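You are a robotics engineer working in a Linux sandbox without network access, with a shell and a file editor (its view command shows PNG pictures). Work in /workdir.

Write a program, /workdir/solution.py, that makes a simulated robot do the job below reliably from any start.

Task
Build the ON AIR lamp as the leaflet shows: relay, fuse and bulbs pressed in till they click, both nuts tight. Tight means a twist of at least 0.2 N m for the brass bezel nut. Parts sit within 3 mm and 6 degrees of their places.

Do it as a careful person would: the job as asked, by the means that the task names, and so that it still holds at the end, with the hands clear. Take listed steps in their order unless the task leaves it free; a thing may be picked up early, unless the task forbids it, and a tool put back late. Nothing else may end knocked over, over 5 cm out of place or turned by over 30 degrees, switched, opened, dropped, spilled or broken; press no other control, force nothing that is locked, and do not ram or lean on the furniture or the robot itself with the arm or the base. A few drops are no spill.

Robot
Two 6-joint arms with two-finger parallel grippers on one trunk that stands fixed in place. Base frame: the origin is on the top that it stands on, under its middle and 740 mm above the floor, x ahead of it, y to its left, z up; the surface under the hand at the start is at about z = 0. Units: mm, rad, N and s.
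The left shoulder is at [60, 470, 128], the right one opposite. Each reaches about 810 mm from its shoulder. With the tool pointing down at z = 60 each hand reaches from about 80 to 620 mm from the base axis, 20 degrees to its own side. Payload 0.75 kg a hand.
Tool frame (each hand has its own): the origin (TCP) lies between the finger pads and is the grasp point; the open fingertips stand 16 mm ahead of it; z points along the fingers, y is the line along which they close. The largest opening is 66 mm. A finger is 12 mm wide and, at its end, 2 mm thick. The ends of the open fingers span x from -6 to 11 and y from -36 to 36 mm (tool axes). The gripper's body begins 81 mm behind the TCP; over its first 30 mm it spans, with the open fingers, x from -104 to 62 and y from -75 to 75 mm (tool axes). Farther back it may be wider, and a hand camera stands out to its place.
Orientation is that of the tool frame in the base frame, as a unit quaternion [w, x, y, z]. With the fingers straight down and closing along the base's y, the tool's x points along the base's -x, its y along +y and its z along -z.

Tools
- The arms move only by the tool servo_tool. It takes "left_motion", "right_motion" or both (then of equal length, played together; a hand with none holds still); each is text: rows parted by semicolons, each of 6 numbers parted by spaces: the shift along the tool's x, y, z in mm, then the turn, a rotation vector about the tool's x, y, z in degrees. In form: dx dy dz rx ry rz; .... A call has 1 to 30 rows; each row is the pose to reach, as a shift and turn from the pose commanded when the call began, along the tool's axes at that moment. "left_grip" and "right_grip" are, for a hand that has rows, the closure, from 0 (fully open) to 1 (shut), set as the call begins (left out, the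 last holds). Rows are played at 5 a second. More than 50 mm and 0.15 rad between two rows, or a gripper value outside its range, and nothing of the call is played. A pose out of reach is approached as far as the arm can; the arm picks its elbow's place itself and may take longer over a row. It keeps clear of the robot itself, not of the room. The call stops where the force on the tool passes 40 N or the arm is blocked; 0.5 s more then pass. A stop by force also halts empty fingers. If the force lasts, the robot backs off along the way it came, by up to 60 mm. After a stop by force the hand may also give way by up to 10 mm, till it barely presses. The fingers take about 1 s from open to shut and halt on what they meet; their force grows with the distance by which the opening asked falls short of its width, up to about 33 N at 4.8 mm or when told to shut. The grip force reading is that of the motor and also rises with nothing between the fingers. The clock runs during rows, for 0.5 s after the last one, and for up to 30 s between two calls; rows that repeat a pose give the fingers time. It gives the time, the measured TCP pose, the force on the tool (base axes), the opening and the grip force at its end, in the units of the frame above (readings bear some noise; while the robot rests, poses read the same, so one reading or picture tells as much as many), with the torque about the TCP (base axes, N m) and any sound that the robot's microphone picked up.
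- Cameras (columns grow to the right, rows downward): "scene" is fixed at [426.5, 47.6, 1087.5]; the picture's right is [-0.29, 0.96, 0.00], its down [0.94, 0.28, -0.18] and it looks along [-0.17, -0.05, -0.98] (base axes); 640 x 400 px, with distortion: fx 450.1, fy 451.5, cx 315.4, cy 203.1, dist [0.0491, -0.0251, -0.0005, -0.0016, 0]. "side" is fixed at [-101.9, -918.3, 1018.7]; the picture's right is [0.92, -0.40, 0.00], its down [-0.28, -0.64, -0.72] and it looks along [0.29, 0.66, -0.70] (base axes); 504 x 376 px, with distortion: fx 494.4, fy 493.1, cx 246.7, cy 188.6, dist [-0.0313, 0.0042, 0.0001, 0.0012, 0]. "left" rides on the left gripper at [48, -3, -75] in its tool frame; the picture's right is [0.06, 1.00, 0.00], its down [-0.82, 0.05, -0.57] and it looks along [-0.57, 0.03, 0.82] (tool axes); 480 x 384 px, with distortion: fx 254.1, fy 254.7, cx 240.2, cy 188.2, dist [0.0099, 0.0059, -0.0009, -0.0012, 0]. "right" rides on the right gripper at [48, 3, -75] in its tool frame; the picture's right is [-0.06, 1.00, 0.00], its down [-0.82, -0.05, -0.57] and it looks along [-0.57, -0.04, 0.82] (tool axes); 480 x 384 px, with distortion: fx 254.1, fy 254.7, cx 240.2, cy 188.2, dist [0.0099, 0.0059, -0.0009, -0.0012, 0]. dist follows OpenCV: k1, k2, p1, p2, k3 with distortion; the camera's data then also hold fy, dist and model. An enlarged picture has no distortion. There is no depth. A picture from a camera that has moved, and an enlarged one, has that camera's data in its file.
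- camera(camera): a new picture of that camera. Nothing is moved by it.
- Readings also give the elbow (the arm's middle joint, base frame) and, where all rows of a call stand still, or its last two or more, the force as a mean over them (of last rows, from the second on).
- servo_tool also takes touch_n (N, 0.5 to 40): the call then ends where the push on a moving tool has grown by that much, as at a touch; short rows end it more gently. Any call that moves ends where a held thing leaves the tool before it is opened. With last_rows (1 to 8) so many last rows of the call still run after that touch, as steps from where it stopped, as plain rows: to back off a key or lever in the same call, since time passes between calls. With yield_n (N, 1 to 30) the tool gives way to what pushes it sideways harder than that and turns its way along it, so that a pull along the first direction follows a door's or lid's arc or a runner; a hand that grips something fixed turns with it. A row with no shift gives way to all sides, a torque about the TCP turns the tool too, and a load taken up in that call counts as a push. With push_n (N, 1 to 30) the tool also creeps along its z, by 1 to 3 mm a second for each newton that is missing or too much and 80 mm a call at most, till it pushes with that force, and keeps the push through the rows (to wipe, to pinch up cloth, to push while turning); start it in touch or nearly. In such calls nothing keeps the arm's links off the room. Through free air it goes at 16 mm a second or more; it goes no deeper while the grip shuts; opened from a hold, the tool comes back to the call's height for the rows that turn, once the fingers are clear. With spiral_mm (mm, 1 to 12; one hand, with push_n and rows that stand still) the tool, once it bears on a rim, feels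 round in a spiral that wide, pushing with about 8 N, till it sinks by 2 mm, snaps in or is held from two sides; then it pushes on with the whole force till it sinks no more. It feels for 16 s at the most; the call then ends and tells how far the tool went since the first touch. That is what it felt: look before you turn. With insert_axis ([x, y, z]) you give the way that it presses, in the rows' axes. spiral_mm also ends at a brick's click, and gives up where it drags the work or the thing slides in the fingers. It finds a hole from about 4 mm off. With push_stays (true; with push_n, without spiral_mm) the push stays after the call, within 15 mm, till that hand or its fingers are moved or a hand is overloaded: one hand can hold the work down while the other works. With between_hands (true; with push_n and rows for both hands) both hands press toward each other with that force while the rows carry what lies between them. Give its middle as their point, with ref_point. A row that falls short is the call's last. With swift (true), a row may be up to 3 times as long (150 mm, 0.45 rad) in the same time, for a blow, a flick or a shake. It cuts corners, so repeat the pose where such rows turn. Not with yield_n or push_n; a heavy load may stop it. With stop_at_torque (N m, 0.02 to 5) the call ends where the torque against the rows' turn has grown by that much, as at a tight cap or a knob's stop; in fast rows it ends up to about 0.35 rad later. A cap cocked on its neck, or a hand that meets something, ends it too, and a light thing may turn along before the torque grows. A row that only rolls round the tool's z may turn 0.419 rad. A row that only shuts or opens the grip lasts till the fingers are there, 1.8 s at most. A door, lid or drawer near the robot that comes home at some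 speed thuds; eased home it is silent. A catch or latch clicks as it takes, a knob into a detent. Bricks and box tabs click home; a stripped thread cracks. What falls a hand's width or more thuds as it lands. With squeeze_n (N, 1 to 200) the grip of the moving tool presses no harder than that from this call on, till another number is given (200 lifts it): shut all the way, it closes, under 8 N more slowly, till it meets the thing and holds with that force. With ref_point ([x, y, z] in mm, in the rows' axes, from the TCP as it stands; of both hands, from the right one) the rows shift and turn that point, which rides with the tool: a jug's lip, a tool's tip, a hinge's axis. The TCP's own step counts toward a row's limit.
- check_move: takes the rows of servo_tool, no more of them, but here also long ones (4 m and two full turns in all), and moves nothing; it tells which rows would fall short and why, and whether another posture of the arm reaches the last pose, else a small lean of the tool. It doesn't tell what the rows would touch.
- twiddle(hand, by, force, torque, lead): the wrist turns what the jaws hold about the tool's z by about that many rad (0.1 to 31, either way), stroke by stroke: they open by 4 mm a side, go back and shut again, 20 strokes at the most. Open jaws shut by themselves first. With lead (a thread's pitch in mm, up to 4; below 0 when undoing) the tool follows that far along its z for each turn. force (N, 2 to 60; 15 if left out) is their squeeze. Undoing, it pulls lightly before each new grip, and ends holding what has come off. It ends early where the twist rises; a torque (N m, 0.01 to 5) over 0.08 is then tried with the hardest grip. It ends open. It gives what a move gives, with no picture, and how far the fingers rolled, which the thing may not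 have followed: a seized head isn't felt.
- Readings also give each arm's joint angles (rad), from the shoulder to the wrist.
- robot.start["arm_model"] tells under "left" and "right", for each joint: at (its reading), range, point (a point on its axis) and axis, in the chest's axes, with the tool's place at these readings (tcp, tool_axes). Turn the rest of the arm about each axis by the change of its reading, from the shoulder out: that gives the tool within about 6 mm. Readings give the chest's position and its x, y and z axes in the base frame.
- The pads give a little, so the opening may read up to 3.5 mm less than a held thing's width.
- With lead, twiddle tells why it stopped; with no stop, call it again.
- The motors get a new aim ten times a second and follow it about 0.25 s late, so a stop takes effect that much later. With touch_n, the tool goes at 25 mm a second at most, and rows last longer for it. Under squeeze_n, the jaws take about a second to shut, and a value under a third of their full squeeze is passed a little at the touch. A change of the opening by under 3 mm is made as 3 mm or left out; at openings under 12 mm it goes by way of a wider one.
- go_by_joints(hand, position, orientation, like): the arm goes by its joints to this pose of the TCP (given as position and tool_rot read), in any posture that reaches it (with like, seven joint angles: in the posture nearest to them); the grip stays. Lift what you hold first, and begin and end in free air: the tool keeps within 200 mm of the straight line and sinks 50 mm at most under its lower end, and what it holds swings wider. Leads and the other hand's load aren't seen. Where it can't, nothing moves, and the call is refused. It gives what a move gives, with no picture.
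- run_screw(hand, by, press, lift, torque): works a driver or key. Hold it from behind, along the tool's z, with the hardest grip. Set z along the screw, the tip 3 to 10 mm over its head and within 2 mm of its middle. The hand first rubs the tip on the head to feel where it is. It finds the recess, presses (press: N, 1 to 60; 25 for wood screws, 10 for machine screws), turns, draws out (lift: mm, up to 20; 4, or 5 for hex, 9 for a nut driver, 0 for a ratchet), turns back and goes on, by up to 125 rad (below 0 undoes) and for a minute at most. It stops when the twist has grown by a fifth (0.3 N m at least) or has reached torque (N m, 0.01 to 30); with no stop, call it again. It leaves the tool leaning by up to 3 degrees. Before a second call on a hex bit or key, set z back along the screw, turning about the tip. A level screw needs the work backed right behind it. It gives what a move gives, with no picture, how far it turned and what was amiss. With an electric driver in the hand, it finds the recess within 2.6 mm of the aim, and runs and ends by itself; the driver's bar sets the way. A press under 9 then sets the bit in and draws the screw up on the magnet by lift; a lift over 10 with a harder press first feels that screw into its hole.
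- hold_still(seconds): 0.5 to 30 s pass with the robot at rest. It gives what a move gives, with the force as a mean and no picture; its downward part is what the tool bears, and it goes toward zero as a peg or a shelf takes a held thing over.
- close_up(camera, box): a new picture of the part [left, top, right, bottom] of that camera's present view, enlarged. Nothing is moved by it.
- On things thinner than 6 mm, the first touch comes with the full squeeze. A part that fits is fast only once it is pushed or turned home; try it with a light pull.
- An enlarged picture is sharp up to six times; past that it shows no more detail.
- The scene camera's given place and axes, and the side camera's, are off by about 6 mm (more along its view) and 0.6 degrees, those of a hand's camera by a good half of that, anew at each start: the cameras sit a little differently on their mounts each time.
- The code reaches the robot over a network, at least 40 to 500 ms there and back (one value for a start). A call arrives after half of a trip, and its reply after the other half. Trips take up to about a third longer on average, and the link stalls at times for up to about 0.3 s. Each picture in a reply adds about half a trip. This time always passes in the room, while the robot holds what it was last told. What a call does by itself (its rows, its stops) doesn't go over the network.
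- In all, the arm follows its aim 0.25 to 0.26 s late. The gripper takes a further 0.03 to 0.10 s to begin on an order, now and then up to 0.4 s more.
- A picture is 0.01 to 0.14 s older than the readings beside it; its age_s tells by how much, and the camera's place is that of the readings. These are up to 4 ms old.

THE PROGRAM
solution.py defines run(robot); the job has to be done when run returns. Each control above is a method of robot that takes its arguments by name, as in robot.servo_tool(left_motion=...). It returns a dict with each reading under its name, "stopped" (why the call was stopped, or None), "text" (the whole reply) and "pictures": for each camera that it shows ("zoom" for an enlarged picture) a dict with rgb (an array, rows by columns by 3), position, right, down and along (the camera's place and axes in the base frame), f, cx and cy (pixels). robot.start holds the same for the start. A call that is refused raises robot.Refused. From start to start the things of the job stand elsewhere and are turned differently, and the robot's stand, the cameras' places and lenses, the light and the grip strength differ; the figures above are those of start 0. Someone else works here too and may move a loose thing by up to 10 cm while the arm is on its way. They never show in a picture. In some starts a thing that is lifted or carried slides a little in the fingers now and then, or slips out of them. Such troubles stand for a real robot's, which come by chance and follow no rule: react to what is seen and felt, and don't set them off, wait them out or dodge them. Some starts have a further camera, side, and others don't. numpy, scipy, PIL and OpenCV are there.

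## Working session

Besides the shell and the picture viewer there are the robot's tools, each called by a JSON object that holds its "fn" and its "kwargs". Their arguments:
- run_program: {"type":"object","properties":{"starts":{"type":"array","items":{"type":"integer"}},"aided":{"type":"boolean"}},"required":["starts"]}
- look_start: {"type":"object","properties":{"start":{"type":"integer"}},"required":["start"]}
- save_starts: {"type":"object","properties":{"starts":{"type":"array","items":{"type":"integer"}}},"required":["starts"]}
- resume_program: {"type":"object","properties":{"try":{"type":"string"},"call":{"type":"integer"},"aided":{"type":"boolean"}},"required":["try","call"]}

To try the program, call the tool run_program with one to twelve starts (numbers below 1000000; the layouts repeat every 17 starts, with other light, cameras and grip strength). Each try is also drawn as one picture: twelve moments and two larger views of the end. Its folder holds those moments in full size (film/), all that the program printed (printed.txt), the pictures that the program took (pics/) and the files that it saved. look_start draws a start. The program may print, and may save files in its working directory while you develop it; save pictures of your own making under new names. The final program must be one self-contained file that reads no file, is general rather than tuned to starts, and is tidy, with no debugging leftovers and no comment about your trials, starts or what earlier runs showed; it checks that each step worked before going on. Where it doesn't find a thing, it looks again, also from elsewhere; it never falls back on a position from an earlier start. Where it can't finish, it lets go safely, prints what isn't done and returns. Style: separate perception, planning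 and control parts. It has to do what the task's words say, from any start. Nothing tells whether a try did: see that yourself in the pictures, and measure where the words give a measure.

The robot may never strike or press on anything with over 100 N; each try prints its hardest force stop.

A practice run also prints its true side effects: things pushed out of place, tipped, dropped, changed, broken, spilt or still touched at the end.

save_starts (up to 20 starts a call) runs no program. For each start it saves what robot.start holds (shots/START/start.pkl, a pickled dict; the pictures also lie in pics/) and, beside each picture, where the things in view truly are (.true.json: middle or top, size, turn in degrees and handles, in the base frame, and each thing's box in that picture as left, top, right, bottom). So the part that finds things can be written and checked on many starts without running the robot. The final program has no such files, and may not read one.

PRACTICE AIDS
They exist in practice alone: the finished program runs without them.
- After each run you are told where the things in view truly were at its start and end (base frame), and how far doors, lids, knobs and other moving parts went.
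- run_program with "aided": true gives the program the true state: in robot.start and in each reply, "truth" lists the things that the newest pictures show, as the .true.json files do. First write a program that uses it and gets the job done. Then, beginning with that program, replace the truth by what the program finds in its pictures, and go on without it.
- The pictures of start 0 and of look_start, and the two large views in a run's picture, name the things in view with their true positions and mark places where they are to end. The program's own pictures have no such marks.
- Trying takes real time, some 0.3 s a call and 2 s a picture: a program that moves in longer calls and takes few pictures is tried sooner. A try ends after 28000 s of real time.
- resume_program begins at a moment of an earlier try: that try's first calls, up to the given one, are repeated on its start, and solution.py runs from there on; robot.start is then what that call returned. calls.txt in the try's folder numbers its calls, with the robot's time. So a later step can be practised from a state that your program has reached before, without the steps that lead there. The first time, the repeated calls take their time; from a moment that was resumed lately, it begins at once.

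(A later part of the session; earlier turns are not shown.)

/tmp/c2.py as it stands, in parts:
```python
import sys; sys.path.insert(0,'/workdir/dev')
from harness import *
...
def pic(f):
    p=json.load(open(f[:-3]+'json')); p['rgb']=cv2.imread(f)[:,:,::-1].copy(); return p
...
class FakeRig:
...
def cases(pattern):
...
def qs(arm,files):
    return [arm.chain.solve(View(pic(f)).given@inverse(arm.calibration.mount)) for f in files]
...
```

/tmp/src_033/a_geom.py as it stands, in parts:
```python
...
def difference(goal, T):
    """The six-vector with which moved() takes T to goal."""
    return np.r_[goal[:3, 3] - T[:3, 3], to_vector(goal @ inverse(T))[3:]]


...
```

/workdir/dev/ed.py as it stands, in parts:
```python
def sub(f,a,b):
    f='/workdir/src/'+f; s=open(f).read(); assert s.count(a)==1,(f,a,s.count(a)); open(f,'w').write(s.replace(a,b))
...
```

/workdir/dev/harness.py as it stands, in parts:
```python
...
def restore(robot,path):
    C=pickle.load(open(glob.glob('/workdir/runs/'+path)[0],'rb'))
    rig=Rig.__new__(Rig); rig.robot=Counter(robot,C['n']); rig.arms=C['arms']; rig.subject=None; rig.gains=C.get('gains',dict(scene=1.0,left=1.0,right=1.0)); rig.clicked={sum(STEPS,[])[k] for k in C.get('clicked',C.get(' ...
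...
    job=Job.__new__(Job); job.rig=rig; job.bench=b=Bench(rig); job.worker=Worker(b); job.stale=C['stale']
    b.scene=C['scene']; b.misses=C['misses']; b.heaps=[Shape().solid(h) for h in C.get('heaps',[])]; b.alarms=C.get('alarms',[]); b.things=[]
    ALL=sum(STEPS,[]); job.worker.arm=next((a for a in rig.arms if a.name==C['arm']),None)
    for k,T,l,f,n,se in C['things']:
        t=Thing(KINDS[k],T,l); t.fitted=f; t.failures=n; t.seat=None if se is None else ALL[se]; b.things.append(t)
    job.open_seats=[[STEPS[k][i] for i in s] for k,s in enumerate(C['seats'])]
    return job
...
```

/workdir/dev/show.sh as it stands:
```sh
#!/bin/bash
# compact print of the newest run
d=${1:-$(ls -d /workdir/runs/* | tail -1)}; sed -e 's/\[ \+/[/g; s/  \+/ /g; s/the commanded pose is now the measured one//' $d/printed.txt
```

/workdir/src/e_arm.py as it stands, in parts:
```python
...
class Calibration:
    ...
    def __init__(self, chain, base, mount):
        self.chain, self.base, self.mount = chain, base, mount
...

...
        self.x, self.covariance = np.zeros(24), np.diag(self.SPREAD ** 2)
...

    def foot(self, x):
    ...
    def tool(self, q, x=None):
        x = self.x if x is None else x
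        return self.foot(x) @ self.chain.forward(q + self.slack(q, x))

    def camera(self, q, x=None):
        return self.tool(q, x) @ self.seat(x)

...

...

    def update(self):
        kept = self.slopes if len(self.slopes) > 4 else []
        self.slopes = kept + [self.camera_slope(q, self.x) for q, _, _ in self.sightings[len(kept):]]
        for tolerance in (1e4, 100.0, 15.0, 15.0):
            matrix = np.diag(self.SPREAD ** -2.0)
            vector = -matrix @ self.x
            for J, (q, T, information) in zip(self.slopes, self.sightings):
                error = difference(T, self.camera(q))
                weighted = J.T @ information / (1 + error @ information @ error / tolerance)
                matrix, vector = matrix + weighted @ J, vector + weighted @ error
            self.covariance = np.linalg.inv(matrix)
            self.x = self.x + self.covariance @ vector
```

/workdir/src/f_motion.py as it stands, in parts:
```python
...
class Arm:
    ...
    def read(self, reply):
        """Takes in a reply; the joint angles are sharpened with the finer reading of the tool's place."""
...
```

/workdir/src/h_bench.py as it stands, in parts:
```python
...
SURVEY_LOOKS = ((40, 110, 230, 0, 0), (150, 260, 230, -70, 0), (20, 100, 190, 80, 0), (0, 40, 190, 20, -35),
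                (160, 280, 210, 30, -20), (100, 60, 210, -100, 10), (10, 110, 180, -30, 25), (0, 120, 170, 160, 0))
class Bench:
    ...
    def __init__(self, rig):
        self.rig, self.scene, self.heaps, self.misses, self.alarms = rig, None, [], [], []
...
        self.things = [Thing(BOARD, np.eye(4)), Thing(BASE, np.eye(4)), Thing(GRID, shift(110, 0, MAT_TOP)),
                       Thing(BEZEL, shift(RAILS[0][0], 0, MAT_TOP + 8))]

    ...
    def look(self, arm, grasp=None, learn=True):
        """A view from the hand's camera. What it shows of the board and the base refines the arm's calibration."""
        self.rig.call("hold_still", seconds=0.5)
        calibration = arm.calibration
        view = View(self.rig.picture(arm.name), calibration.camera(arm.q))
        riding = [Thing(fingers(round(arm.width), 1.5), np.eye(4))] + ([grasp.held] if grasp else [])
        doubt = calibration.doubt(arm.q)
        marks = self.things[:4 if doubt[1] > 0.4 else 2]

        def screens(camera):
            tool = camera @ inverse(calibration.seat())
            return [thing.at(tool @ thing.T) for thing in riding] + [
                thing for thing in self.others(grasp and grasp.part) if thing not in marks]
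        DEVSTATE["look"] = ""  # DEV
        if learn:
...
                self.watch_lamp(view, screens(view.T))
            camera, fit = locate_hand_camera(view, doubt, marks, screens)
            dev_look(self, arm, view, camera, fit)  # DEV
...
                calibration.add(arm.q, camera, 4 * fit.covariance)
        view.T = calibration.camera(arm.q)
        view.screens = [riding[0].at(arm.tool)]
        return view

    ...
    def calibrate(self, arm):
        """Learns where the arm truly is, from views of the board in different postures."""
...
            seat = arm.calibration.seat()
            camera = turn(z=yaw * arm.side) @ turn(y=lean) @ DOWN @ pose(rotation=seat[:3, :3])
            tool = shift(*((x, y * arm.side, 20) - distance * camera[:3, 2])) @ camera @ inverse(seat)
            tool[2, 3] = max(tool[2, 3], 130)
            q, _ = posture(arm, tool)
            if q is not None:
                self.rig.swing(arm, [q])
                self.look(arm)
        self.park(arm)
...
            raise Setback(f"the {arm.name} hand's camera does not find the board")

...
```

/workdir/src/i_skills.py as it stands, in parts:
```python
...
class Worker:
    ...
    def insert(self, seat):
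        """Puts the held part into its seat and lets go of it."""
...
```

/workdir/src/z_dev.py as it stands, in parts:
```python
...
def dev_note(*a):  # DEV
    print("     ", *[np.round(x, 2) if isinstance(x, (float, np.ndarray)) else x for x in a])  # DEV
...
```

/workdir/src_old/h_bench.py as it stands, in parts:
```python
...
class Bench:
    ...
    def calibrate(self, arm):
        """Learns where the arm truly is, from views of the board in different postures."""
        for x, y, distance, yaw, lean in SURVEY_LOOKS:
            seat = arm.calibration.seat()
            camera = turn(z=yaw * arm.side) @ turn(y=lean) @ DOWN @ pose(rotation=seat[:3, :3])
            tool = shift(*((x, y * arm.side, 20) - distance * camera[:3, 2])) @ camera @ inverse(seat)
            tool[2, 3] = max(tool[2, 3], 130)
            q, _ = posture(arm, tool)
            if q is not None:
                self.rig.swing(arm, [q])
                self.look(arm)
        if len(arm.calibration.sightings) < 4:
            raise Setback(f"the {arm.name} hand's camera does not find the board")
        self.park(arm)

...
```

```bash
cd /workdir && cat > /tmp/e4.py <<'EOF'
import sys; sys.path.insert(0,'/workdir/dev')
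from ed import sub, cut
sub('h_bench.py','''            if len(calibration.sightings) > 5:
''','''            if calibration.proven:
''')
sub('h_bench.py','if fit.support > (0.42 if len(calibration.sightings) < 8 else 0.7) and fit.count > 60:','if fit.support > 0.7 and fit.count > 60:')
sub('h_bench.py','''        for x, y, distance, yaw, lean in SURVEY_LOOKS:
''','''        arm.calibration.forget()
        for x, y, distance, yaw, lean in self.looks:
''')
sub('h_bench.py','''        if len(arm.calibration.sightings) < 4:
            raise''','''        arm.calibration.proven = arm.calibration.agreeing() >= 5
        dev_note("agreeing", arm.calibration.agreeing())  # DEV
        if not arm.calibration.proven:
            self.looks = self.looks[2:] + self.looks[:2]
            raise''')
sub('h_bench.py','''self.alarms = rig, None, [], [], []
''','''self.alarms = rig, None, [], [], []
        self.looks = SURVEY_LOOKS
''')
sub('j_job.py','if len(arm.calibration.sightings) < 4:','if not arm.calibration.proven:')
sub('e_arm.py','''        self.x, self.covariance = np.zeros(24), np.diag(self.SPREAD ** 2)
        self.sightings, self.slopes = [], []
''','''        self.forget()

    def forget(self):
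        self.x, self.covariance = np.zeros(24), np.diag(self.SPREAD ** 2)
        self.sightings, self.slopes, self.proven = [], [], False
''')
sub('e_arm.py','''    def update(self):
''','''    def agreeing(self):
        """How many of the sightings the calibration explains."""
        errors = [difference(T, self.camera(q)) for q, T, _ in self.sightings]
        return sum(np.linalg.norm(error[:3]) < 5 and np.linalg.norm(error[3:]) < 1.2 for error in errors)

    def update(self):
''')
EOF
python /tmp/e4.py; sed -i "s/    job=Job.__new__(Job);/    for a in rig.arms: a.calibration.proven=True\n    job=Job.__new__(Job);/" dev/harness.py
cat > /tmp/c4.py <<'EOF'
exec(open('/tmp/c2.py').read().split("if __name__")[0])
core.dev_note=lambda *a:None
for name,bench,arm,files,true in cases(sys.argv[1]):
    bench.things[1].T=np.eye(4); bench.rig=FakeRig(bench.rig.arms); arm.calibration.forget(); arm.width=66; t=time.time()
    Q=qs(arm,files)
    for f,q in zip(files,Q):
        arm.q=q; bench.rig.pic=pic(f); bench.look(arm)
    c=arm.calibration
    e=np.array([difference(T,c.camera(q)) for q,T,_ in c.sightings]); d=np.array([difference(true.tool(q),c.tool(q)) for q in Q])
    print(name[-11:],arm.name[0],len(c.sightings),c.agreeing(),'%.1f/%.1f'%(np.linalg.norm(e[:,:3],axis=1).max(),np.linalg.norm(e[:,3:],axis=1).max()),'vs %.1f'%np.linalg.norm(d[:,:3],axis=1).max(),'%.0fs'%(time.time()-t),end=' | ')
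EOF
(python /tmp/c4.py '034_*' > /tmp/o1.txt &  python /tmp/c4.py '033_*' > /tmp/o2.txt; wait); cat /tmp/o1.txt; echo; cat /tmp/o2.txt
```

```text
034_start54 l 8 8 1.1/0.3 vs 0.4 4s | 034_start54 r 8 8 1.0/0.2 vs 15.9 5s | 034_start55 l 8 8 1.1/0.3 vs 0.7 3s | 034_start55 r 8 8 1.1/0.3 vs 2.2 2s | 034_start57 l 8 8 2.2/0.6 vs 1.0 2s | 034_start57 r 8 8 1.6/0.4 vs 2.2 3s | 034_start58 l 8 8 1.6/0.4 vs 0.7 3s | 034_start58 r 8 8 0.8/0.2 vs 1.7 2s | 034_start60 l 8 8 2.0/0.4 vs 0.8 4s | 034_start60 r 8 8 0.8/0.2 vs 2.1 3s | 034_start61 l 8 8 1.0/0.2 vs 0.9 2s | 034_start61 r 8 8 0.9/0.2 vs 2.4 4s | 034_start62 l 8 8 1.2/0.3 vs 0.6 4s | 034_start62 r 8 8 1.7/0.4 vs 1.8 2s | 034_start65 l 8 8 1.1/0.2 vs 1.2 4s | 034_start65 r 8 8 1.0/0.2 vs 2.4 3s | 034_start66 l 8 8 1.1/0.2 vs 1.1 4s | 034_start66 r 8 8 0.9/0.2 vs 2.4 4s | 034_start68 l 8 8 1.1/0.3 vs 1.5 2s | 034_start68 r 8 8 1.1/0.3 vs 1.8 3s | 034_start70 l 8 8 2.2/0.5 vs 0.9 2s | 034_start70 r 8 8 0.9/0.2 vs 1.7 3s | 034_start84 l 8 8 0.9/0.2 vs 0.6 3s | 034_start84 r 8 8 1.3/0.3 vs 2.4 5s | 
033_start34 l 8 8 1.9/0.5 vs 0.8 2s | 033_start34 r 8 8 0.9/0.2 vs 2.1 3s | 033_start36 l 8 8 2.4/0.5 vs 1.1 3s | 033_start36 r 8 8 2.1/0.5 vs 2.3 3s | 033_start39 l 8 8 2.5/0.7 vs 0.8 5s | 033_start39 r 8 8 2.9/0.7 vs 2.1 5s | 033_start42 l 8 8 0.9/0.3 vs 1.0 5s | 033_start42 r 8 8 0.9/0.2 vs 2.1 3s | 033_start46 l 8 8 3.8/1.0 vs 0.8 4s | 033_start46 r 8 8 2.4/0.6 vs 1.9 3s | 033_start47 l 8 8 2.3/0.4 vs 0.3 4s | 033_start47 r 8 8 2.6/0.7 vs 1.7 2s | 033_start50 l 8 8 1.1/0.3 vs 0.8 2s | 033_start50 r 8 8 1.7/0.3 vs 2.3 5s | 033_start52 l 8 8 0.8/0.2 vs 0.6 4s | 033_start52 r 8 8 1.0/0.2 vs 2.5 3s | 
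```

```bash
cd /workdir && bash dev/show.sh runs/034_start65 | grep -B22 -A12 "is not in its seat" | cut -c1-200; echo ======; bash dev/show.sh runs/034_start57 | grep -B42 -A3 "does not go into" | cut -c1-170
```

```text
 resume True [0.08 -0. 0.08]
 push 24 [-3.83 -3.76 -13.21] [-2.4 -2.7 1.2]
 [854 servo_tool] stopped in row 5 (right hand): the force on the tool passed its limit at 50 N (the readings are from after the stop);  
 resume True [-0.14 0.07 0.04]
 push 30 [-3.59 -3.58 -13.19] [0.5 0.1 5.9]
 #40 in hand bulb score 0.59 moved [2.8 -0.2 -0.8] [0. 1.2 0. ] 
 inserted [-5.52 -6.13 -11.67] 2.21 [-0.1 0.3 4.6]
 #41 in hand bulb score 0.63 moved [-0. 0.1 0. ] [0. -0.2 -0. ] cal 0.5/0.22(0.96,130)
 seat [-0.25 0.12] 0.91 221
 lined up 0.46 10 sunk 5.68 [-0.53 -0.82] [-0.8 -3.6 1.2]
 push 12 [-1.15 -1.31 -8.28] [0.4 1.7 2.9]
 push 18 [-1.35 -1.47 -11.77] [0.8 -1.1 22.6]
 push 24 [-1.38 -1.27 -11.93] [-2.7 -4.8 35.2]
 [883 servo_tool] stopped in row 4 (right hand): the force on the tool passed its limit at 43 N (the readings are from after the stop);  
 resume True [0. 0.01 0.08]
 push 30 [-1.2 -1.34 -11.78] [-0.8 -3.8 0.6]
 #42 in hand bulb score 0.89 moved [0.1 -0.1 -0. ] [0. -0. 0.] 
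 inserted [-1.15 -1.36 -11.76] 0.4 [-1.4 -3.2 0.2]
 seat [-0.01 0.02] 0.89 414
 #43 inspect bulb score 0.43 moved [-0. -0. 4.7] [0. 0.1 0. ] cal 0.4/0.07(0.92,254)
 seat [0.14 0.28] 0.92 303
 #44 inspect bulb score 0.37 moved [0.1 -0. 4.2] [-0. -0. 0.] cal 0.6/0.18(0.94,180)
Setback: the bulb is not in its seat.
ck 441 frame base 0.85 [-0.22 -0.06 1.2 -0.16 -0.62 -0.04]
 frame grid 1.0 [-0.06 0.06 0.28 0.01 0.02 0.02]
 frame bezel 0.98 [0.24 0.03 -0.3 0.09 -0.03 0.06]
 survey: gr[110,,,0] be[204,,,0] N[-100,-182] A[-114,,212] O[,,24,-216] I[,53,418] R[-54,351] nu[,,89,-371] nu[,254,-315] bu[,,,1,-120]
SEAT bulb [0. -120.] t=924
 #45 examine bulb score 0.73 moved [-0.4 0.2 0.6] [-1.8 1.4 -5.3] cal 0.6/0.09(0.92,147)
 plan bulb: right lean 55B w18.1 gap 4 G[21.7 0. 28.8] cost 1.5+1.3+1.0 
 #46 hover bulb score 0.66 moved [0.1 -0.1 0.1] [0. -0. -0.1] cal 1.3/0.18(0.92,211)
 grasp off [-0.42 0.07 0.51] closed 16.5 18.1
 #47 in hand bulb score 0.63 moved [-0.4 0. -0. ] [0. 0.1 -0. ] cal 0.9/0.16(0.93,127)
 #48 in hand bulb score 0.74 moved [-0.3 -0. -0.1] [-0. 0.1 0. ] cal 0.6/0.18(0.97,219)
 seat [-0.16 0.13] 0.98 322
======
 [529 servo_tool] heard: snap 
 push 18 [-0.45 0.07 0.03] [-1.2 5.1 22.9]
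 inserted [-0.55 -0.03 0.03] 0.65 [-1.2 5.1 22.9]
 seat [-0.05 0.13] 0.97 286
 #28 inspect bulb score 0.85 moved [-0. 0. 0.6] [0.3 0.6 0. ] cal 0.3/0.07(0.98,368)
 height 0.62 
ck 286 SEAT bulb [0. -72.] t=543
 #29 examine bulb score 0.86 moved [0.1 -0. 0.2] [-0.2 -0.7 -2.8] cal 0.2/0.03(0.98,128)
 plan bulb: right lean 65B w18.1 gap 4 G[23.8 0. 23.6] cost 1.7+1.1+1.4 
 #30 hover bulb score 0.79 moved [-0. 0.1 -0. ] [-0. -0. 0.1] cal 0.5/0.08(0.95,140)
 grasp off [-0.38 0.73 0.21] closed 16.4 18.1
 #31 in hand bulb score 0.76 moved [-0.3 -0. -0.1] [0. 0.3 -0.1] cal 0.5/0.10(0.93,164)
 #32 in hand bulb score 0.91 moved [-0. 0. -0.] [0. 0. -0.1] cal 0.8/0.16(0.98,198)
 seat [0.1 -0.16] 0.98 342
 lined up 1.53 12 sunk -1.21 [1.75 0.05] [-1.3 -5.2 8.7]
 push 7 [2.2 0.72 9.2 ] [1.6 2.9 9.2]
 push 12 [1.95 0.54 9.16] [1.3 -0.1 15.7]
 [640 servo_tool] the right tool went since the first touch: [-3.3, -2.0, -4.9] 
 resume True [0.03 -0.13 0. ]
 #33 in hand bulb score 0.66 moved [-3.8 0.2 -2.8] [-0.3 -10.8 0.5] 
 #34 in hand bulb score 0.94 moved [0. 0. -0.] [-0. 0. 0.] 
 inserted [1.34 0.54 8.79] 9.5 [0. 0.9 -0.7]
 #35 in hand bulb score 0.89 moved [0.1 -0. -0. ] [0. 0.1 -0. ] cal 0.5/0.11(0.97,237)
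 seat [-0.02 -0. ] 0.99 363
 lined up 0.43 8 sunk -1.03 [-0.05 1.69] [-2.1 -6.2 8.9]
 push 7 [0.36 1.93 9.06] [1. 0.4 8.9]
 push 12 [0.44 1.85 9.19] [1.2 1.1 13.6]
 [677 servo_tool] the right tool went since the first touch: [-0.1, -0.6, -3.1] 
 resume True [-0.08 0.02 -0.09]
 #36 in hand bulb score 0.71 moved [-2.3 -0.1 -2.5] [0.2 -1.9 -0.3] 
 #37 in hand bulb score 0.95 moved [0. 0. -0.] [0. 0.1 -0.1] 
 inserted [0.4 0.85 9.18] 1.02 [-0.6 -2.1 -0.6]
 #38 in hand bulb score 0.87 moved [-0. 0.1 0. ] [-0. -0.1 0.1] cal 0.5/0.01(0.98,243)
 seat [0.25 0.24] 1.0 369
 lined up 0.33 8 sunk -1.08 [1.29 1.11] [-1. -7.3 7.7]
 push 7 [1.54 1.55 9. ] [0.5 1.3 9.5]
 push 12 [1.55 1.6 9.06] [0. 0.9 13.7]
 [711 servo_tool] the right tool went since the first touch: [-2.1, -1.5, -7.5] | stopped in row 3 (right hand): it sank and bears again, or is held from two sides;  
 resume True [0. -0.05 -0.01]
 #39 in hand bulb score 0.47 moved [-7.3 0.3 0.1] [-0.1 16.3 0.2] 
 #40 in hand bulb score 0.67 moved [0. -0. 0.] [-0. -0.2 0. ] 
 inserted [-3.65 -1.17 8.17] 17.47 [-1.6 -0.7 -1. ]
Setback: the bulb does not go into its seat.
ck 391 frame base 0.7 [-0.37 0.05 1.29 0.02 1.38 -0. ]
 frame grid 0.92 [0.05 0.01 -0.01 -0.09 -0. 0.01]
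 frame bezel 0.98 [0.11 -0. 0.14 -0.2 -0.2 0. ]
```

```bash
cd /workdir; ls; ls src dev; wc -l src/*; ls runs | tail -15; ls STOP 2>/dev/null
```

```text
dev
pics
runs
shots
solution.py
src
src_old
start0
view
dev:
__pycache__
ba1.py
ba2.py
build.py
cal1.py
core.py
det1.py
det2.py
det3.py
dims.pkl
dl.py
ed.py
exp.py
hand1.pkl
hand1.py
harness.py
items_bulb.pkl
items_lens.pkl
job1.py
kin1.py
layouts.pkl
lensfit.py
mont.py
pl.py
plan1.py
plot.py
rect.py
show.sh
sum.sh
surveys.pkl
sv.py
synth.py
t1.py
t2.py
t3.py

src:
a_geom.py
b_vision.py
c_kit.py
d_find.py
e_arm.py
f_motion.py
g_plan.py
h_bench.py
i_skills.py
j_job.py
z_dev.py
   195 src/a_geom.py
   199 src/b_vision.py
   172 src/c_kit.py
   410 src/d_find.py
   149 src/e_arm.py
   269 src/f_motion.py
   421 src/g_plan.py
   310 src/h_bench.py
   394 src/i_skills.py
   102 src/j_job.py
    37 src/z_dev.py
  2658 total
033_start47
033_start50
033_start52
034_start54
034_start55
034_start57
034_start58
034_start60
034_start61
034_start62
034_start65
034_start66
034_start68
034_start70
034_start84
```

```bash
cd /workdir; cat src/i_skills.py
```

```text
# ======================================================================================
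# Control, part 3: taking, laying down, inserting, pressing and screwing on.
# ======================================================================================

HOME = 1.3  # A part that is seen less than this over its seat is down on it.
CLICK_FORCES = (12, 18, 24, 30)
NUT_OPENING, NUT_TIPS = 35.0, 5.5  # The fingertips stay this high over the nut's seat, to clear the lenses.
ROLL_RANGE, PITCH = 165.0, 1.0
SNUG, TIGHT = 0.12, 0.32  # N m


def along(direction, distance, T):
    return shift(*distance * direction) @ T


class Grasp:
    """A part in a hand; held is that part in the tool frame, origin the tool's pose where it was taken."""

    def __init__(self, take, put, part, held):
        self.arm, self.hold, self.opening, self.put = take.arm, take.hold, take.opening, put
        self.part, self.held, self.origin = part, held, take.arm.tool

    @property
    def placed(self):
        return self.held.at(self.arm.tool @ self.held.T)


class Worker:
    """Carries out the legs that the planner gives, with one arm at a time."""

    def __init__(self, bench):
        self.bench, self.rig = bench, bench.rig
        self.grasp, self.arm = None, None

    def planner(self, part, without=None):
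        return Planner(self.rig.arms, self.bench.others(without), self.bench.heaps, part)

    def plan(self, part, seat):
        """The next leg that takes a part toward its seat; a loose thing in the way is laid aside first."""
        goal = self.bench.place_of(seat)
        leg = self.planner(part).plan(goal)
        if leg is None:
            self.make_room(part, goal)
            leg = self.planner(part).plan(goal)
        if leg is None:
            raise Setback(f"the {part} cannot be taken where it lies")
        dev_plan(part, leg)  # DEV
        return leg

    def make_room(self, part, goal):
        """Lays aside the one loose thing, if there is one, without which a part could be brought to its goal."""
        points = (part.middle, goal[:3, 3])
        loose = [thing for thing in self.bench.others(part)[1:] if not (thing.fitted or thing.seat)]
        for thing in dict.fromkeys(thing for reach in (25, 50, 100) for at in points for thing in near(loose, at, reach)):
            leg = self.planner(part, thing).plan(goal) and self.planner(thing).aside(points)
            if leg:
                views = self.bench.examine(self.employ(leg[0].arm), thing)
                take, put = self.planner(thing).aside(points) or leg
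                dev_plan(thing, (take, put, False))  # DEV
                self.take(thing, take, put, views)
                return self.lay_down(put)

    def nearest_arm(self, part):
        return min(self.rig.arms, key=lambda arm: np.linalg.norm(arm.shoulder - part.middle))

    def employ(self, arm):
        self.bench.employ(arm)
        self.arm = arm
        return arm

    def hover(self, tool, height, opening=None):
        """Brings the tool to about this height over a pose; the fingers first close to an opening if it is tight."""
        arm, space = self.arm, self.bench.space()
        stops = space.raised(arm, tool, height) or space.raised(arm, tool, max(height - 20, 26))
        if not stops:
            raise Setback("a pose is out of reach")
        if opening is not None and not space.free(arm.calibration.tool(stops[0]), mitten(round(arm.width)), 6):
            self.rig.grip(arm, opening)
        self.bench.travel(arm, stops[0], self.grasp)

    def rise(self, direction=UP):
        """Draws the tool straight away, and a held frame clear off the studs; then on as far as the arm reaches."""
        arm, start, straight = self.arm, self.arm.tool, 18.0
        if self.grasp and self.grasp.part.kind in FRAMES:
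            bottom = self.grasp.placed.T[:3, 3]
            if ground(bottom, self.bench.things[1:2]) > MAT_TOP:
                straight = max(straight, STUD_TOP + 8 - bottom[2])
        path = [arm.calibration.joints(along(direction, step, start))
                for step in [1.5, 4, *np.linspace(10, straight, int(straight / 9))]]
        path = [q for q in path if q is not None]
        path += self.bench.space().raised(arm, along(direction, straight, start), 27)
        self.rig.follow(arm, path or [arm.q], free=False)
        self.rig.resume(arm)

    def take(self, part, take, put, views):
        """Closes the fingers on a part and lifts it."""
        arm, bench, rig = self.employ(take.arm), self.bench, self.rig
        part.tried.append(take.manner)
        self.hover(take.tool, 45, take.opening)
        bench.open_hand(arm)
        view, screens = bench.look(arm), near(bench.others(part), part.middle, 250)
        seen, _ = fit_thing(part.at(take.T), [view] + views, screens, (1.0, 1.0, 2.0))
        _, last = fit_thing(seen, [view], screens, (0.3, 0.3, 0.5))
        dev_fit("hover", part.at(take.T), seen, judge(seen, last, view, screens), [view], screens)  # DEV
        if last.count > 30 and judge(seen, last, view, screens) < 0.4:
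            raise Setback(f"the {part} has moved")
        bench.watch_things(view, part, [seen])
        tool = seen.T @ take.hold.G
        rig.glide(arm, along(way_out(tool), 20, tool), grip=take.opening)
        rig.settle(arm, along(way_out(tool), 20, tool), 1.2 if take.gap > 3 else 0.6, (0, 0, 12))
        rig.glide(arm, tool, stride=6, free=False)
        rig.settle(arm, tool, 0.7, (0, 0, 12), (1, 1, 1, 0.3, 0.3, 0.3), tries=4)
        held = part.at(inverse(arm.tool) @ seen.T)
        held.T[1, 3] += (inverse(take.hold.G) - held.T)[1] @ (0, 0, part.kind.middle, 1)
        off = to_vector(inverse(tool) @ arm.tool)[:3]  # DEV
        rig.grip(arm, 0)
        dev_note("grasp off", off, "closed", arm.width, take.hold.width)  # DEV
        if not -4 < arm.width - take.hold.width < 2.5:
            rig.grip(arm, take.opening)
            raise Setback(f"the fingers missed the {part}")
        self.grasp = Grasp(take, put, part, held)
        self.rise(way_out(tool))
        bench.in_hand(self.grasp)

    def present(self, goal, height):
        """Carries the held part to this height over a pose; gives the pose that it will have there, and a view."""
        grasp = self.grasp
        hold = Hold(inverse(grasp.held.T), grasp.hold.width, grasp.hold.lean, 0.0)
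        put = self.planner(grasp.part).put(self.arm, hold, goal)
        if put is None:
            slip = np.abs(to_vector(grasp.held.T @ grasp.hold.G))
            if slip[:3].max() > 3 or slip[3:].max() > 7:
                raise Setback(f"the {grasp.part} cannot be put down as it is held")
            put = Stance(self.arm, hold, nearest_alike(grasp.part, goal, grasp.put.T), grasp.put.gap, 0.0)
        self.hover(put.tool, height)
        grasp.opening = min(grasp.opening, put.opening)
        view = self.bench.in_hand(grasp)
        self.bench.watch_things(view, grasp.part, [grasp.placed])
        return put.T, view

    def release(self):
        """Takes the push off, opens the fingers and draws them away."""
        arm, grasp = self.arm, self.grasp
        grasp.part.T = grasp.placed.T
        self.rig.relax(arm)
        self.rig.grip(arm, max(grasp.opening, min(grasp.hold.width + 5, WIDEST)))
        self.grasp = None
        self.rise(way_out(arm.tool))

    def set_down(self, tool):
        self.rig.glide(self.arm, along(UP, 3, tool), stride=10)
        self.rig.glide(self.arm, along(UP, -0.5, tool), free=False)
        self.release()

    def lay_down(self, put):
        T, _ = self.present(put.T, 35)
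        self.set_down(T @ inverse(self.grasp.held.T))

    def put_back(self):
        """Lays the held part down where it was taken, however it sits in the fingers now."""
        grasp = self.grasp
        lowest = [apply(T, grasp.part.shape.cloud)[:, 2].min() for T in (grasp.part.T, grasp.origin @ grasp.held.T)]
        tool = along(UP, max(lowest[0] - lowest[1], 0), grasp.origin)
        self.hover(tool, 35)
        self.set_down(tool)

    def bring(self, part, seat):
        """Takes a part so that it can go into its seat, by way of a free spot where one hold cannot do it."""
        for _ in range(4):
            rough = self.planner(part).plan(self.bench.place_of(seat))
            views = self.bench.examine(self.employ(rough[0].arm if rough else self.nearest_arm(part)), part)
            take, put, last = self.plan(part, seat)
            self.take(part, take, put, views)
            if last:
                return
            self.lay_down(put)
        raise Setback(f"the {part} could not be laid out for its last leg")

    def height_over(self, tool):
        """How high the held part is over where it would be with the tool at this pose."""
        return (self.grasp.placed.T - tool @ self.grasp.held.T)[2, 3]

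    def dip(self, tool, entry, depth):
        """Lines the held part up just over its entry height, then lowers it by the shoulder joint alone,
        since every joint that turns adds its scatter."""
        arm, held = self.arm, self.grasp.held
        q = arm.joints(along(UP, entry, tool))
        tip, step = held.T[:3, 3], np.eye(6)[1] * 1e-3
        step = step / (apply(arm.calibration.tool(q), tip) - apply(arm.calibration.tool(q + step), tip))[2]
        start = arm.calibration.tool(q - 2.8 * step)
        turns = (0.3, 0.3, 0.2) if held.kind in PARTS else (1.2, 0.5, 2.8)
        self.rig.glide(arm, along(UP, 1.5, start), stride=6)
        error = self.rig.settle(arm, start, 0.35 if held.kind in PINS else 0.45, tip, (1, 1, 0.4) + turns)
        if error > 4:
            raise Setback(f"something is in the way of the {held}")
        way = self.height_over(tool) - entry + depth
        self.rig.follow(arm, [arm.q + share * way * step for share in (0.25, 0.5, 0.75, 1)], free=False)
        dev_note("lined up", error, SETTLES[-1][0], "sunk", entry - self.height_over(tool), (self.grasp.placed.T - tool @ held.T)[:2, 3], arm.force)  # DEV

    def push(self, tool, force):
        """Pushes the held part straight down, on the line to where it would be with the tool at this pose."""
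        self.rig.push(self.arm, along(UP, self.height_over(tool), tool), self.grasp.held.T[:3, 3], force)
        dev_note("push", force, (self.grasp.placed.T - tool @ self.grasp.held.T)[:3, 3], self.arm.force)  # DEV

    def feel(self):
        """Feels round with the held part until it sinks."""
        self.rig.play(self.arm, [self.arm.aim] * 3, spiral_mm=3, push_n=8,
                      insert_axis=[float(v) for v in -self.arm.tool[2, :3]])

    def slip(self):
        """How far the held part has slid in the fingers since it was last measured; infinite if it is not seen."""
        before = self.grasp.held.T[:3, 3]
        try:
            self.bench.in_hand(self.grasp, learn=False)
        except Setback:
            return np.inf
        return np.linalg.norm(self.grasp.held.T[:3, 3] - before)

    def drive(self, tool, seat):
        """Gets a bulb, the fuse or the relay into its socket and pushes until it clicks."""
        self.dip(tool, seat.entry, 3.5)
        for force in (7, 12):
            if self.height_over(tool) > seat.entry - 2:
                self.push(tool, force)
        if self.height_over(tool) > seat.entry - 2:
            self.feel()
            if not self.clicked(seat) and self.slip() > 1.5:
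                return
        for force in CLICK_FORCES:
            if self.height_over(tool) < seat.entry - 2 and not self.clicked(seat):
                self.push(tool, force)

    def lower(self, tool, seat):
        """Lowers a frame, a lens or a nut in short stages; where it bears on a rim, it feels for the way in."""
        end, felt = THREAD if seat.kind is NUT else 0.0, False
        self.dip(tool, seat.entry, 5.5)
        while (height := self.height_over(tool)) > end + 1.0:
            if height < seat.entry - 1.0:
                self.rig.glide(self.arm, along(UP, max(height - 7, end - 1.5), tool), stride=3.5, free=False)
            if height - self.height_over(tool) < 2.0:
                if felt or self.height_over(tool) < seat.safe:
                    break
                self.feel()
                felt = True

    def clicked(self, seat):
        return seat.kind in PINS and seat in self.rig.clicked

    def insert(self, seat):
        """Puts the held part into its seat and lets go of it."""
        grasp, bench = self.grasp, self.bench
        self.rig.clicked.discard(seat)
        for _ in range(3):
            planned = bench.place_of(seat)
            T, view = self.present(planned, seat.entry + 17)
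            goal = bench.sight_seat(seat, view, grasp.placed) @ inverse(planned) @ T
            (self.drive if seat.kind in PINS else self.lower)(goal @ inverse(grasp.held.T), seat)
            known = self.clicked(seat) or self.slip() < np.inf or seat.kind not in PINS
            off = (grasp.placed.T - goal)[:3, 3]
            dev_note("inserted", off, angle_between(grasp.placed.T[:3, 2], UP), self.arm.force)  # DEV
            if self.clicked(seat) or known and off[2] < seat.safe and np.linalg.norm(off[:2]) < 6:
                grasp.part.seat = seat
                return self.release()
            self.rise()
        raise Setback(f"the {grasp.part} does not go into its seat")

    def stand_over(self, part, point, tip, opening):
        """Brings an arm straight down over a point; gives the tool's pose at that point."""
        found = self.planner(part).upright(point, tip, opening, self.arm)
        if found is None:
            raise Setback(f"the {part} cannot be reached from above")
        self.employ(found[0])
        self.hover(found[1], 30, opening)
        self.rig.grip(self.arm, opening)
        return found[1]

    def press(self, part, seat, forces):
        """Presses on a part's top with shut fingers, harder and harder until it clicks."""
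        rig, tip = self.rig, (2.5, 0, FINGERTIP)
        tool = self.stand_over(part, apply(part.T, (0, 0, part.kind.height)), tip, 0)
        arm = self.arm
        rig.glide(arm, along(UP, 4, tool), stride=8)
        rig.settle(arm, along(UP, 2.5, tool), 0.6, tip)
        rig.glide(arm, along(UP, -1.5, tool), stride=1.5, free=False)
        for force in forces:
            rig.push(arm, along(UP, apply(arm.tool - tool, tip)[2], tool), tip, force)
            drift = apply(arm.tool - tool, tip)
            dev_note("pressed", force, drift, arm.force)  # DEV
            if self.clicked(seat) or np.linalg.norm(drift[:2]) > 3.5:
                break
        rig.relax(arm)
        self.rise()

    def screw(self, nut, seat):
        """Runs a nut down its stud stroke by stroke, centring on it anew each time, and tightens it."""
        rig, level = self.rig, self.bench.place_of(seat)[2, 3]
        self.stand_over(nut, np.r_[nut.T[:2, 3], level + NUT_TIPS], (0, 0, FINGERTIP), NUT_OPENING)
        arm = self.arm
        for _ in range(16):
            rig.roll(arm, -ROLL_RANGE - arm.roll, 23)
            self.centre_on(nut, seat, level + NUT_TIPS + FINGERTIP)
            rig.grip(arm, 0)
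            if not self.holds_nut():
                raise Setback("the fingers missed the nut")
            t0 = arm.tool  # DEV
            stopped = rig.roll(arm, ROLL_RANGE - arm.roll, 14, stop_at_torque=SNUG)
            dev_note("stroke", arm.roll, arm.torque[2], arm.twist, arm.width, (arm.tool - t0)[:3, 3])  # DEV
            nut.T[2, 3] = max(nut.T[2, 3] - PITCH * (arm.roll + ROLL_RANGE) / 360, level)
            tight = (stopped or arm.twist > SNUG) and self.tighten()
            rig.relax(arm)
            rig.grip(arm, NUT_OPENING)
            if tight:
                return self.rise()
        raise Setback("the nut does not get tight")

    def holds_nut(self):
        return 21 < self.arm.width < 27

    def centre_on(self, nut, seat, height):
        """Sets the open hand, at whatever roll it has, on a nut's axis with the tool at this height."""
        arm, point = self.arm, (0, 0, 12)

        def goal():
            return frame(np.r_[nut.T[:2, 3], height], -UP, arm.tool[:3, 1])
        if arm.tool[2, 3] > height + 10:
            self.bench.on_stud(arm, nut, seat)
            self.rig.glide(arm, along(UP, 16, goal()), stride=8)
            self.rig.settle(arm, along(UP, 16, goal()), 1.0, point)
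            self.rig.glide(arm, goal(), stride=5, free=False)
        self.bench.on_stud(arm, nut, seat)
        error = self.rig.settle(arm, goal(), 0.6, point, (1, 1, 0.7, 0.4, 0.4, 0.01), tries=6)
        self.rig.relax(arm)
        dev_note("centred", error, SETTLES[-1][0], (arm.tool - goal())[:3, 3])  # DEV

    def tighten(self):
        """Turns on in small steps until the twist of a tight nut is reached; tells whether it was."""
        arm, twists = self.arm, [0.0]
        readings = []  # DEV
        while self.holds_nut() and arm.roll < ROLL_RANGE + 3 and len(twists) < 14 and twists[-1] > 0.6 * max(twists) - 0.03:
            if self.rig.roll(arm, 2.0 if twists[-1] > 0.7 * TIGHT else 4.0, 2):
                break
            twists.append(arm.twist)
            readings.append(arm.torque[2])  # DEV
            if twists[-1] > TIGHT and arm.torque[2] > 0.87 * TIGHT:
                dev_note("tight", np.array(twists), np.array(readings))  # DEV
                return True
        dev_note("not tight", np.array(twists), np.array(readings))  # DEV
        return False

    def secure(self, part, seat):
        """Makes a part that stands in its seat fast there, and checks that it is."""
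        arm = self.arm if self.arm.tool[2, 3] < 200 else self.nearest_arm(part)
        height = self.bench.inspect(self.employ(arm), part, seat)
        for attempt in range(3):
            silent = seat.kind in PINS and not self.clicked(seat)
            dev_note("height", height, "silent" if silent else "")  # DEV
            if seat.kind is NUT and (attempt == 0 or height > HOME):
                self.screw(part, seat)
            elif seat.kind in PINS and (silent or height > 2 * HOME):
                self.press(part, seat, CLICK_FORCES + (35,) * attempt)
            elif seat.kind is LENS and height > HOME:
                self.press(part, seat, (4, 6 + 3 * attempt))
            else:
                break
            height = self.bench.inspect(self.arm, part, seat)
        if height > (HOME if seat.kind in PINS and not self.clicked(seat) else 2 * HOME):
            if seat.kind not in PINS + (NUT,):
                part.seat = None
            raise Setback(f"the {part} stands {height:.0f} mm too high")
        if seat.kind in PINS and not self.clicked(seat):
            print(f"The {part} is down in its socket and was pressed hard, but no click was heard.")
        place = self.bench.place_of(seat)
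        part.T = frame(np.r_[part.T[:2, 3], place[2, 3]], UP, nearest_alike(part, part.T, place)[:3, 1])
        part.fitted = True

    def recover(self):
        """After a setback: lays down what is still held, and takes the hand up into free air."""
        arm = self.arm
        if arm is None:
            return
        self.rig.call("hold_still", seconds=0.5)
        if self.grasp and not self.grasp.part.seat and arm.width > 0.5 * self.grasp.hold.width:
            try:
                self.rise()
                return self.put_back()
            except Setback as trouble:
                print(f"While putting a part back: {trouble}.")
        self.grasp = None
        self.rig.grip(arm, min(arm.width + 9, WIDEST))
        if arm.tool[2, 3] < 130:
            self.rise(way_out(arm.tool))
        self.rig.resume(arm)
```

```bash
cd /workdir; bash dev/show.sh runs/034_start65 | grep -B45 -A12 "is not in its seat" | cut -c1-260
```

```text
ck 323 SEAT bulb [0. -120.] t=696
 #31 examine bulb score 0.78 moved [0.1 0. 1.3] [1.2 1.7 -8.7] cal 0.2/0.04(0.84,63)
 plan bulb: right lean 115B w18.1 gap 7 G[26. 0. -0.7] cost 0.7+1.0+0.2 stopover [-6. -360. 19.]
 #32 hover bulb score 0.73 moved [-0.1 -0.1 -0.2] [0.2 0.2 -0.1] cal 0.2/0.03(0.95,55)
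 grasp off [0.07 -0.19 -0.03] closed 16.2 18.1
 #33 in hand bulb score 0.84 moved [-0.7 0.3 -0.3] [0.1 0.6 0.3] cal 0.6/0.03(0.95,93)
 #34 in hand bulb score 0.81 moved [-0.1 0. -0.1] [0. -0.2 0.1] cal 0.5/0.06(0.96,55)
 #35 examine bulb score 0.84 moved [-2. -0.2 1.2] [-0. -9.9 -1. ] cal 0.5/0.10(0.95,136)
 plan bulb: right lean 35A w18.1 gap 7 G[-14.6 0. 32.8] cost 0.3+1.0+0.1 
 #36 hover bulb score 0.84 moved [-0. -0.2 0.1] [-0.1 0.6 0.5] cal 0.2/0.16(0.84,95)
 grasp off [-0.43 0.16 -0.46] closed 16.2 18.1
 #37 in hand bulb score 0.62 moved [0.9 0.2 0.7] [0.1 20.6 0.1] cal 0.3/0.13(0.91,94)
 #38 in hand bulb score 0.76 moved [-0. 0.1 -0. ] [-0. 0. -0.] cal 0.4/0.15(0.98,130)
 seat [-0.26 -0.13] 0.87 222
 lined up 0.94 12 sunk 0.14 [1.68 0.96] [1.4 2.7 2.4]
 push 7 [1.7 0.79 7.64] [-0.1 0.9 7.1]
 push 12 [1.6 0.72 7.72] [0.4 0. 11.8]
 [844 servo_tool] the right tool went since the first touch: [0.0, -0.5, -6.2] | stopped in row 3 (right hand): it sank and bears again, or is held from two sides;  
 resume True [0. 0. 0.]
 #39 in hand bulb score 0.62 moved [0. -0.1 -0. ] [0. 0.2 0. ] 
 push 12 [-1.97 -2.08 -4.39] [-3.3 -6.1 11.8]
 push 18 [-4. -4.11 -13.15] [-1.9 -3.9 19.4]
 [852 servo_tool] stopped in row 5 (right hand): the force on the tool passed its limit at 44 N (the readings are from after the stop);  
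 resume True [0.08 -0. 0.08]
 push 24 [-3.83 -3.76 -13.21] [-2.4 -2.7 1.2]
 [854 servo_tool] stopped in row 5 (right hand): the force on the tool passed its limit at 50 N (the readings are from after the stop);  
 resume True [-0.14 0.07 0.04]
 push 30 [-3.59 -3.58 -13.19] [0.5 0.1 5.9]
 #40 in hand bulb score 0.59 moved [2.8 -0.2 -0.8] [0. 1.2 0. ] 
 inserted [-5.52 -6.13 -11.67] 2.21 [-0.1 0.3 4.6]
 #41 in hand bulb score 0.63 moved [-0. 0.1 0. ] [0. -0.2 -0. ] cal 0.5/0.22(0.96,130)
 seat [-0.25 0.12] 0.91 221
 lined up 0.46 10 sunk 5.68 [-0.53 -0.82] [-0.8 -3.6 1.2]
 push 12 [-1.15 -1.31 -8.28] [0.4 1.7 2.9]
 push 18 [-1.35 -1.47 -11.77] [0.8 -1.1 22.6]
 push 24 [-1.38 -1.27 -11.93] [-2.7 -4.8 35.2]
 [883 servo_tool] stopped in row 4 (right hand): the force on the tool passed its limit at 43 N (the readings are from after the stop);  
 resume True [0. 0.01 0.08]
 push 30 [-1.2 -1.34 -11.78] [-0.8 -3.8 0.6]
 #42 in hand bulb score 0.89 moved [0.1 -0.1 -0. ] [0. -0. 0.] 
 inserted [-1.15 -1.36 -11.76] 0.4 [-1.4 -3.2 0.2]
 seat [-0.01 0.02] 0.89 414
 #43 inspect bulb score 0.43 moved [-0. -0. 4.7] [0. 0.1 0. ] cal 0.4/0.07(0.92,254)
 seat [0.14 0.28] 0.92 303
 #44 inspect bulb score 0.37 moved [0.1 -0. 4.2] [-0. -0. 0.] cal 0.6/0.18(0.94,180)
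Setback: the bulb is not in its seat.
ck 441 frame base 0.85 [-0.22 -0.06 1.2 -0.16 -0.62 -0.04]
 frame grid 1.0 [-0.06 0.06 0.28 0.01 0.02 0.02]
 frame bezel 0.98 [0.24 0.03 -0.3 0.09 -0.03 0.06]
 survey: gr[110,,,0] be[204,,,0] N[-100,-182] A[-114,,212] O[,,24,-216] I[,53,418] R[-54,351] nu[,,89,-371] nu[,254,-315] bu[,,,1,-120]
SEAT bulb [0. -120.] t=924
 #45 examine bulb score 0.73 moved [-0.4 0.2 0.6] [-1.8 1.4 -5.3] cal 0.6/0.09(0.92,147)
 plan bulb: right lean 55B w18.1 gap 4 G[21.7 0. 28.8] cost 1.5+1.3+1.0 
 #46 hover bulb score 0.66 moved [0.1 -0.1 0.1] [0. -0. -0.1] cal 1.3/0.18(0.92,211)
 grasp off [-0.42 0.07 0.51] closed 16.5 18.1
 #47 in hand bulb score 0.63 moved [-0.4 0. -0. ] [0. 0.1 -0. ] cal 0.9/0.16(0.93,127)
 #48 in hand bulb score 0.74 moved [-0.3 -0. -0.1] [-0. 0.1 0. ] cal 0.6/0.18(0.97,219)
 seat [-0.16 0.13] 0.98 322
```

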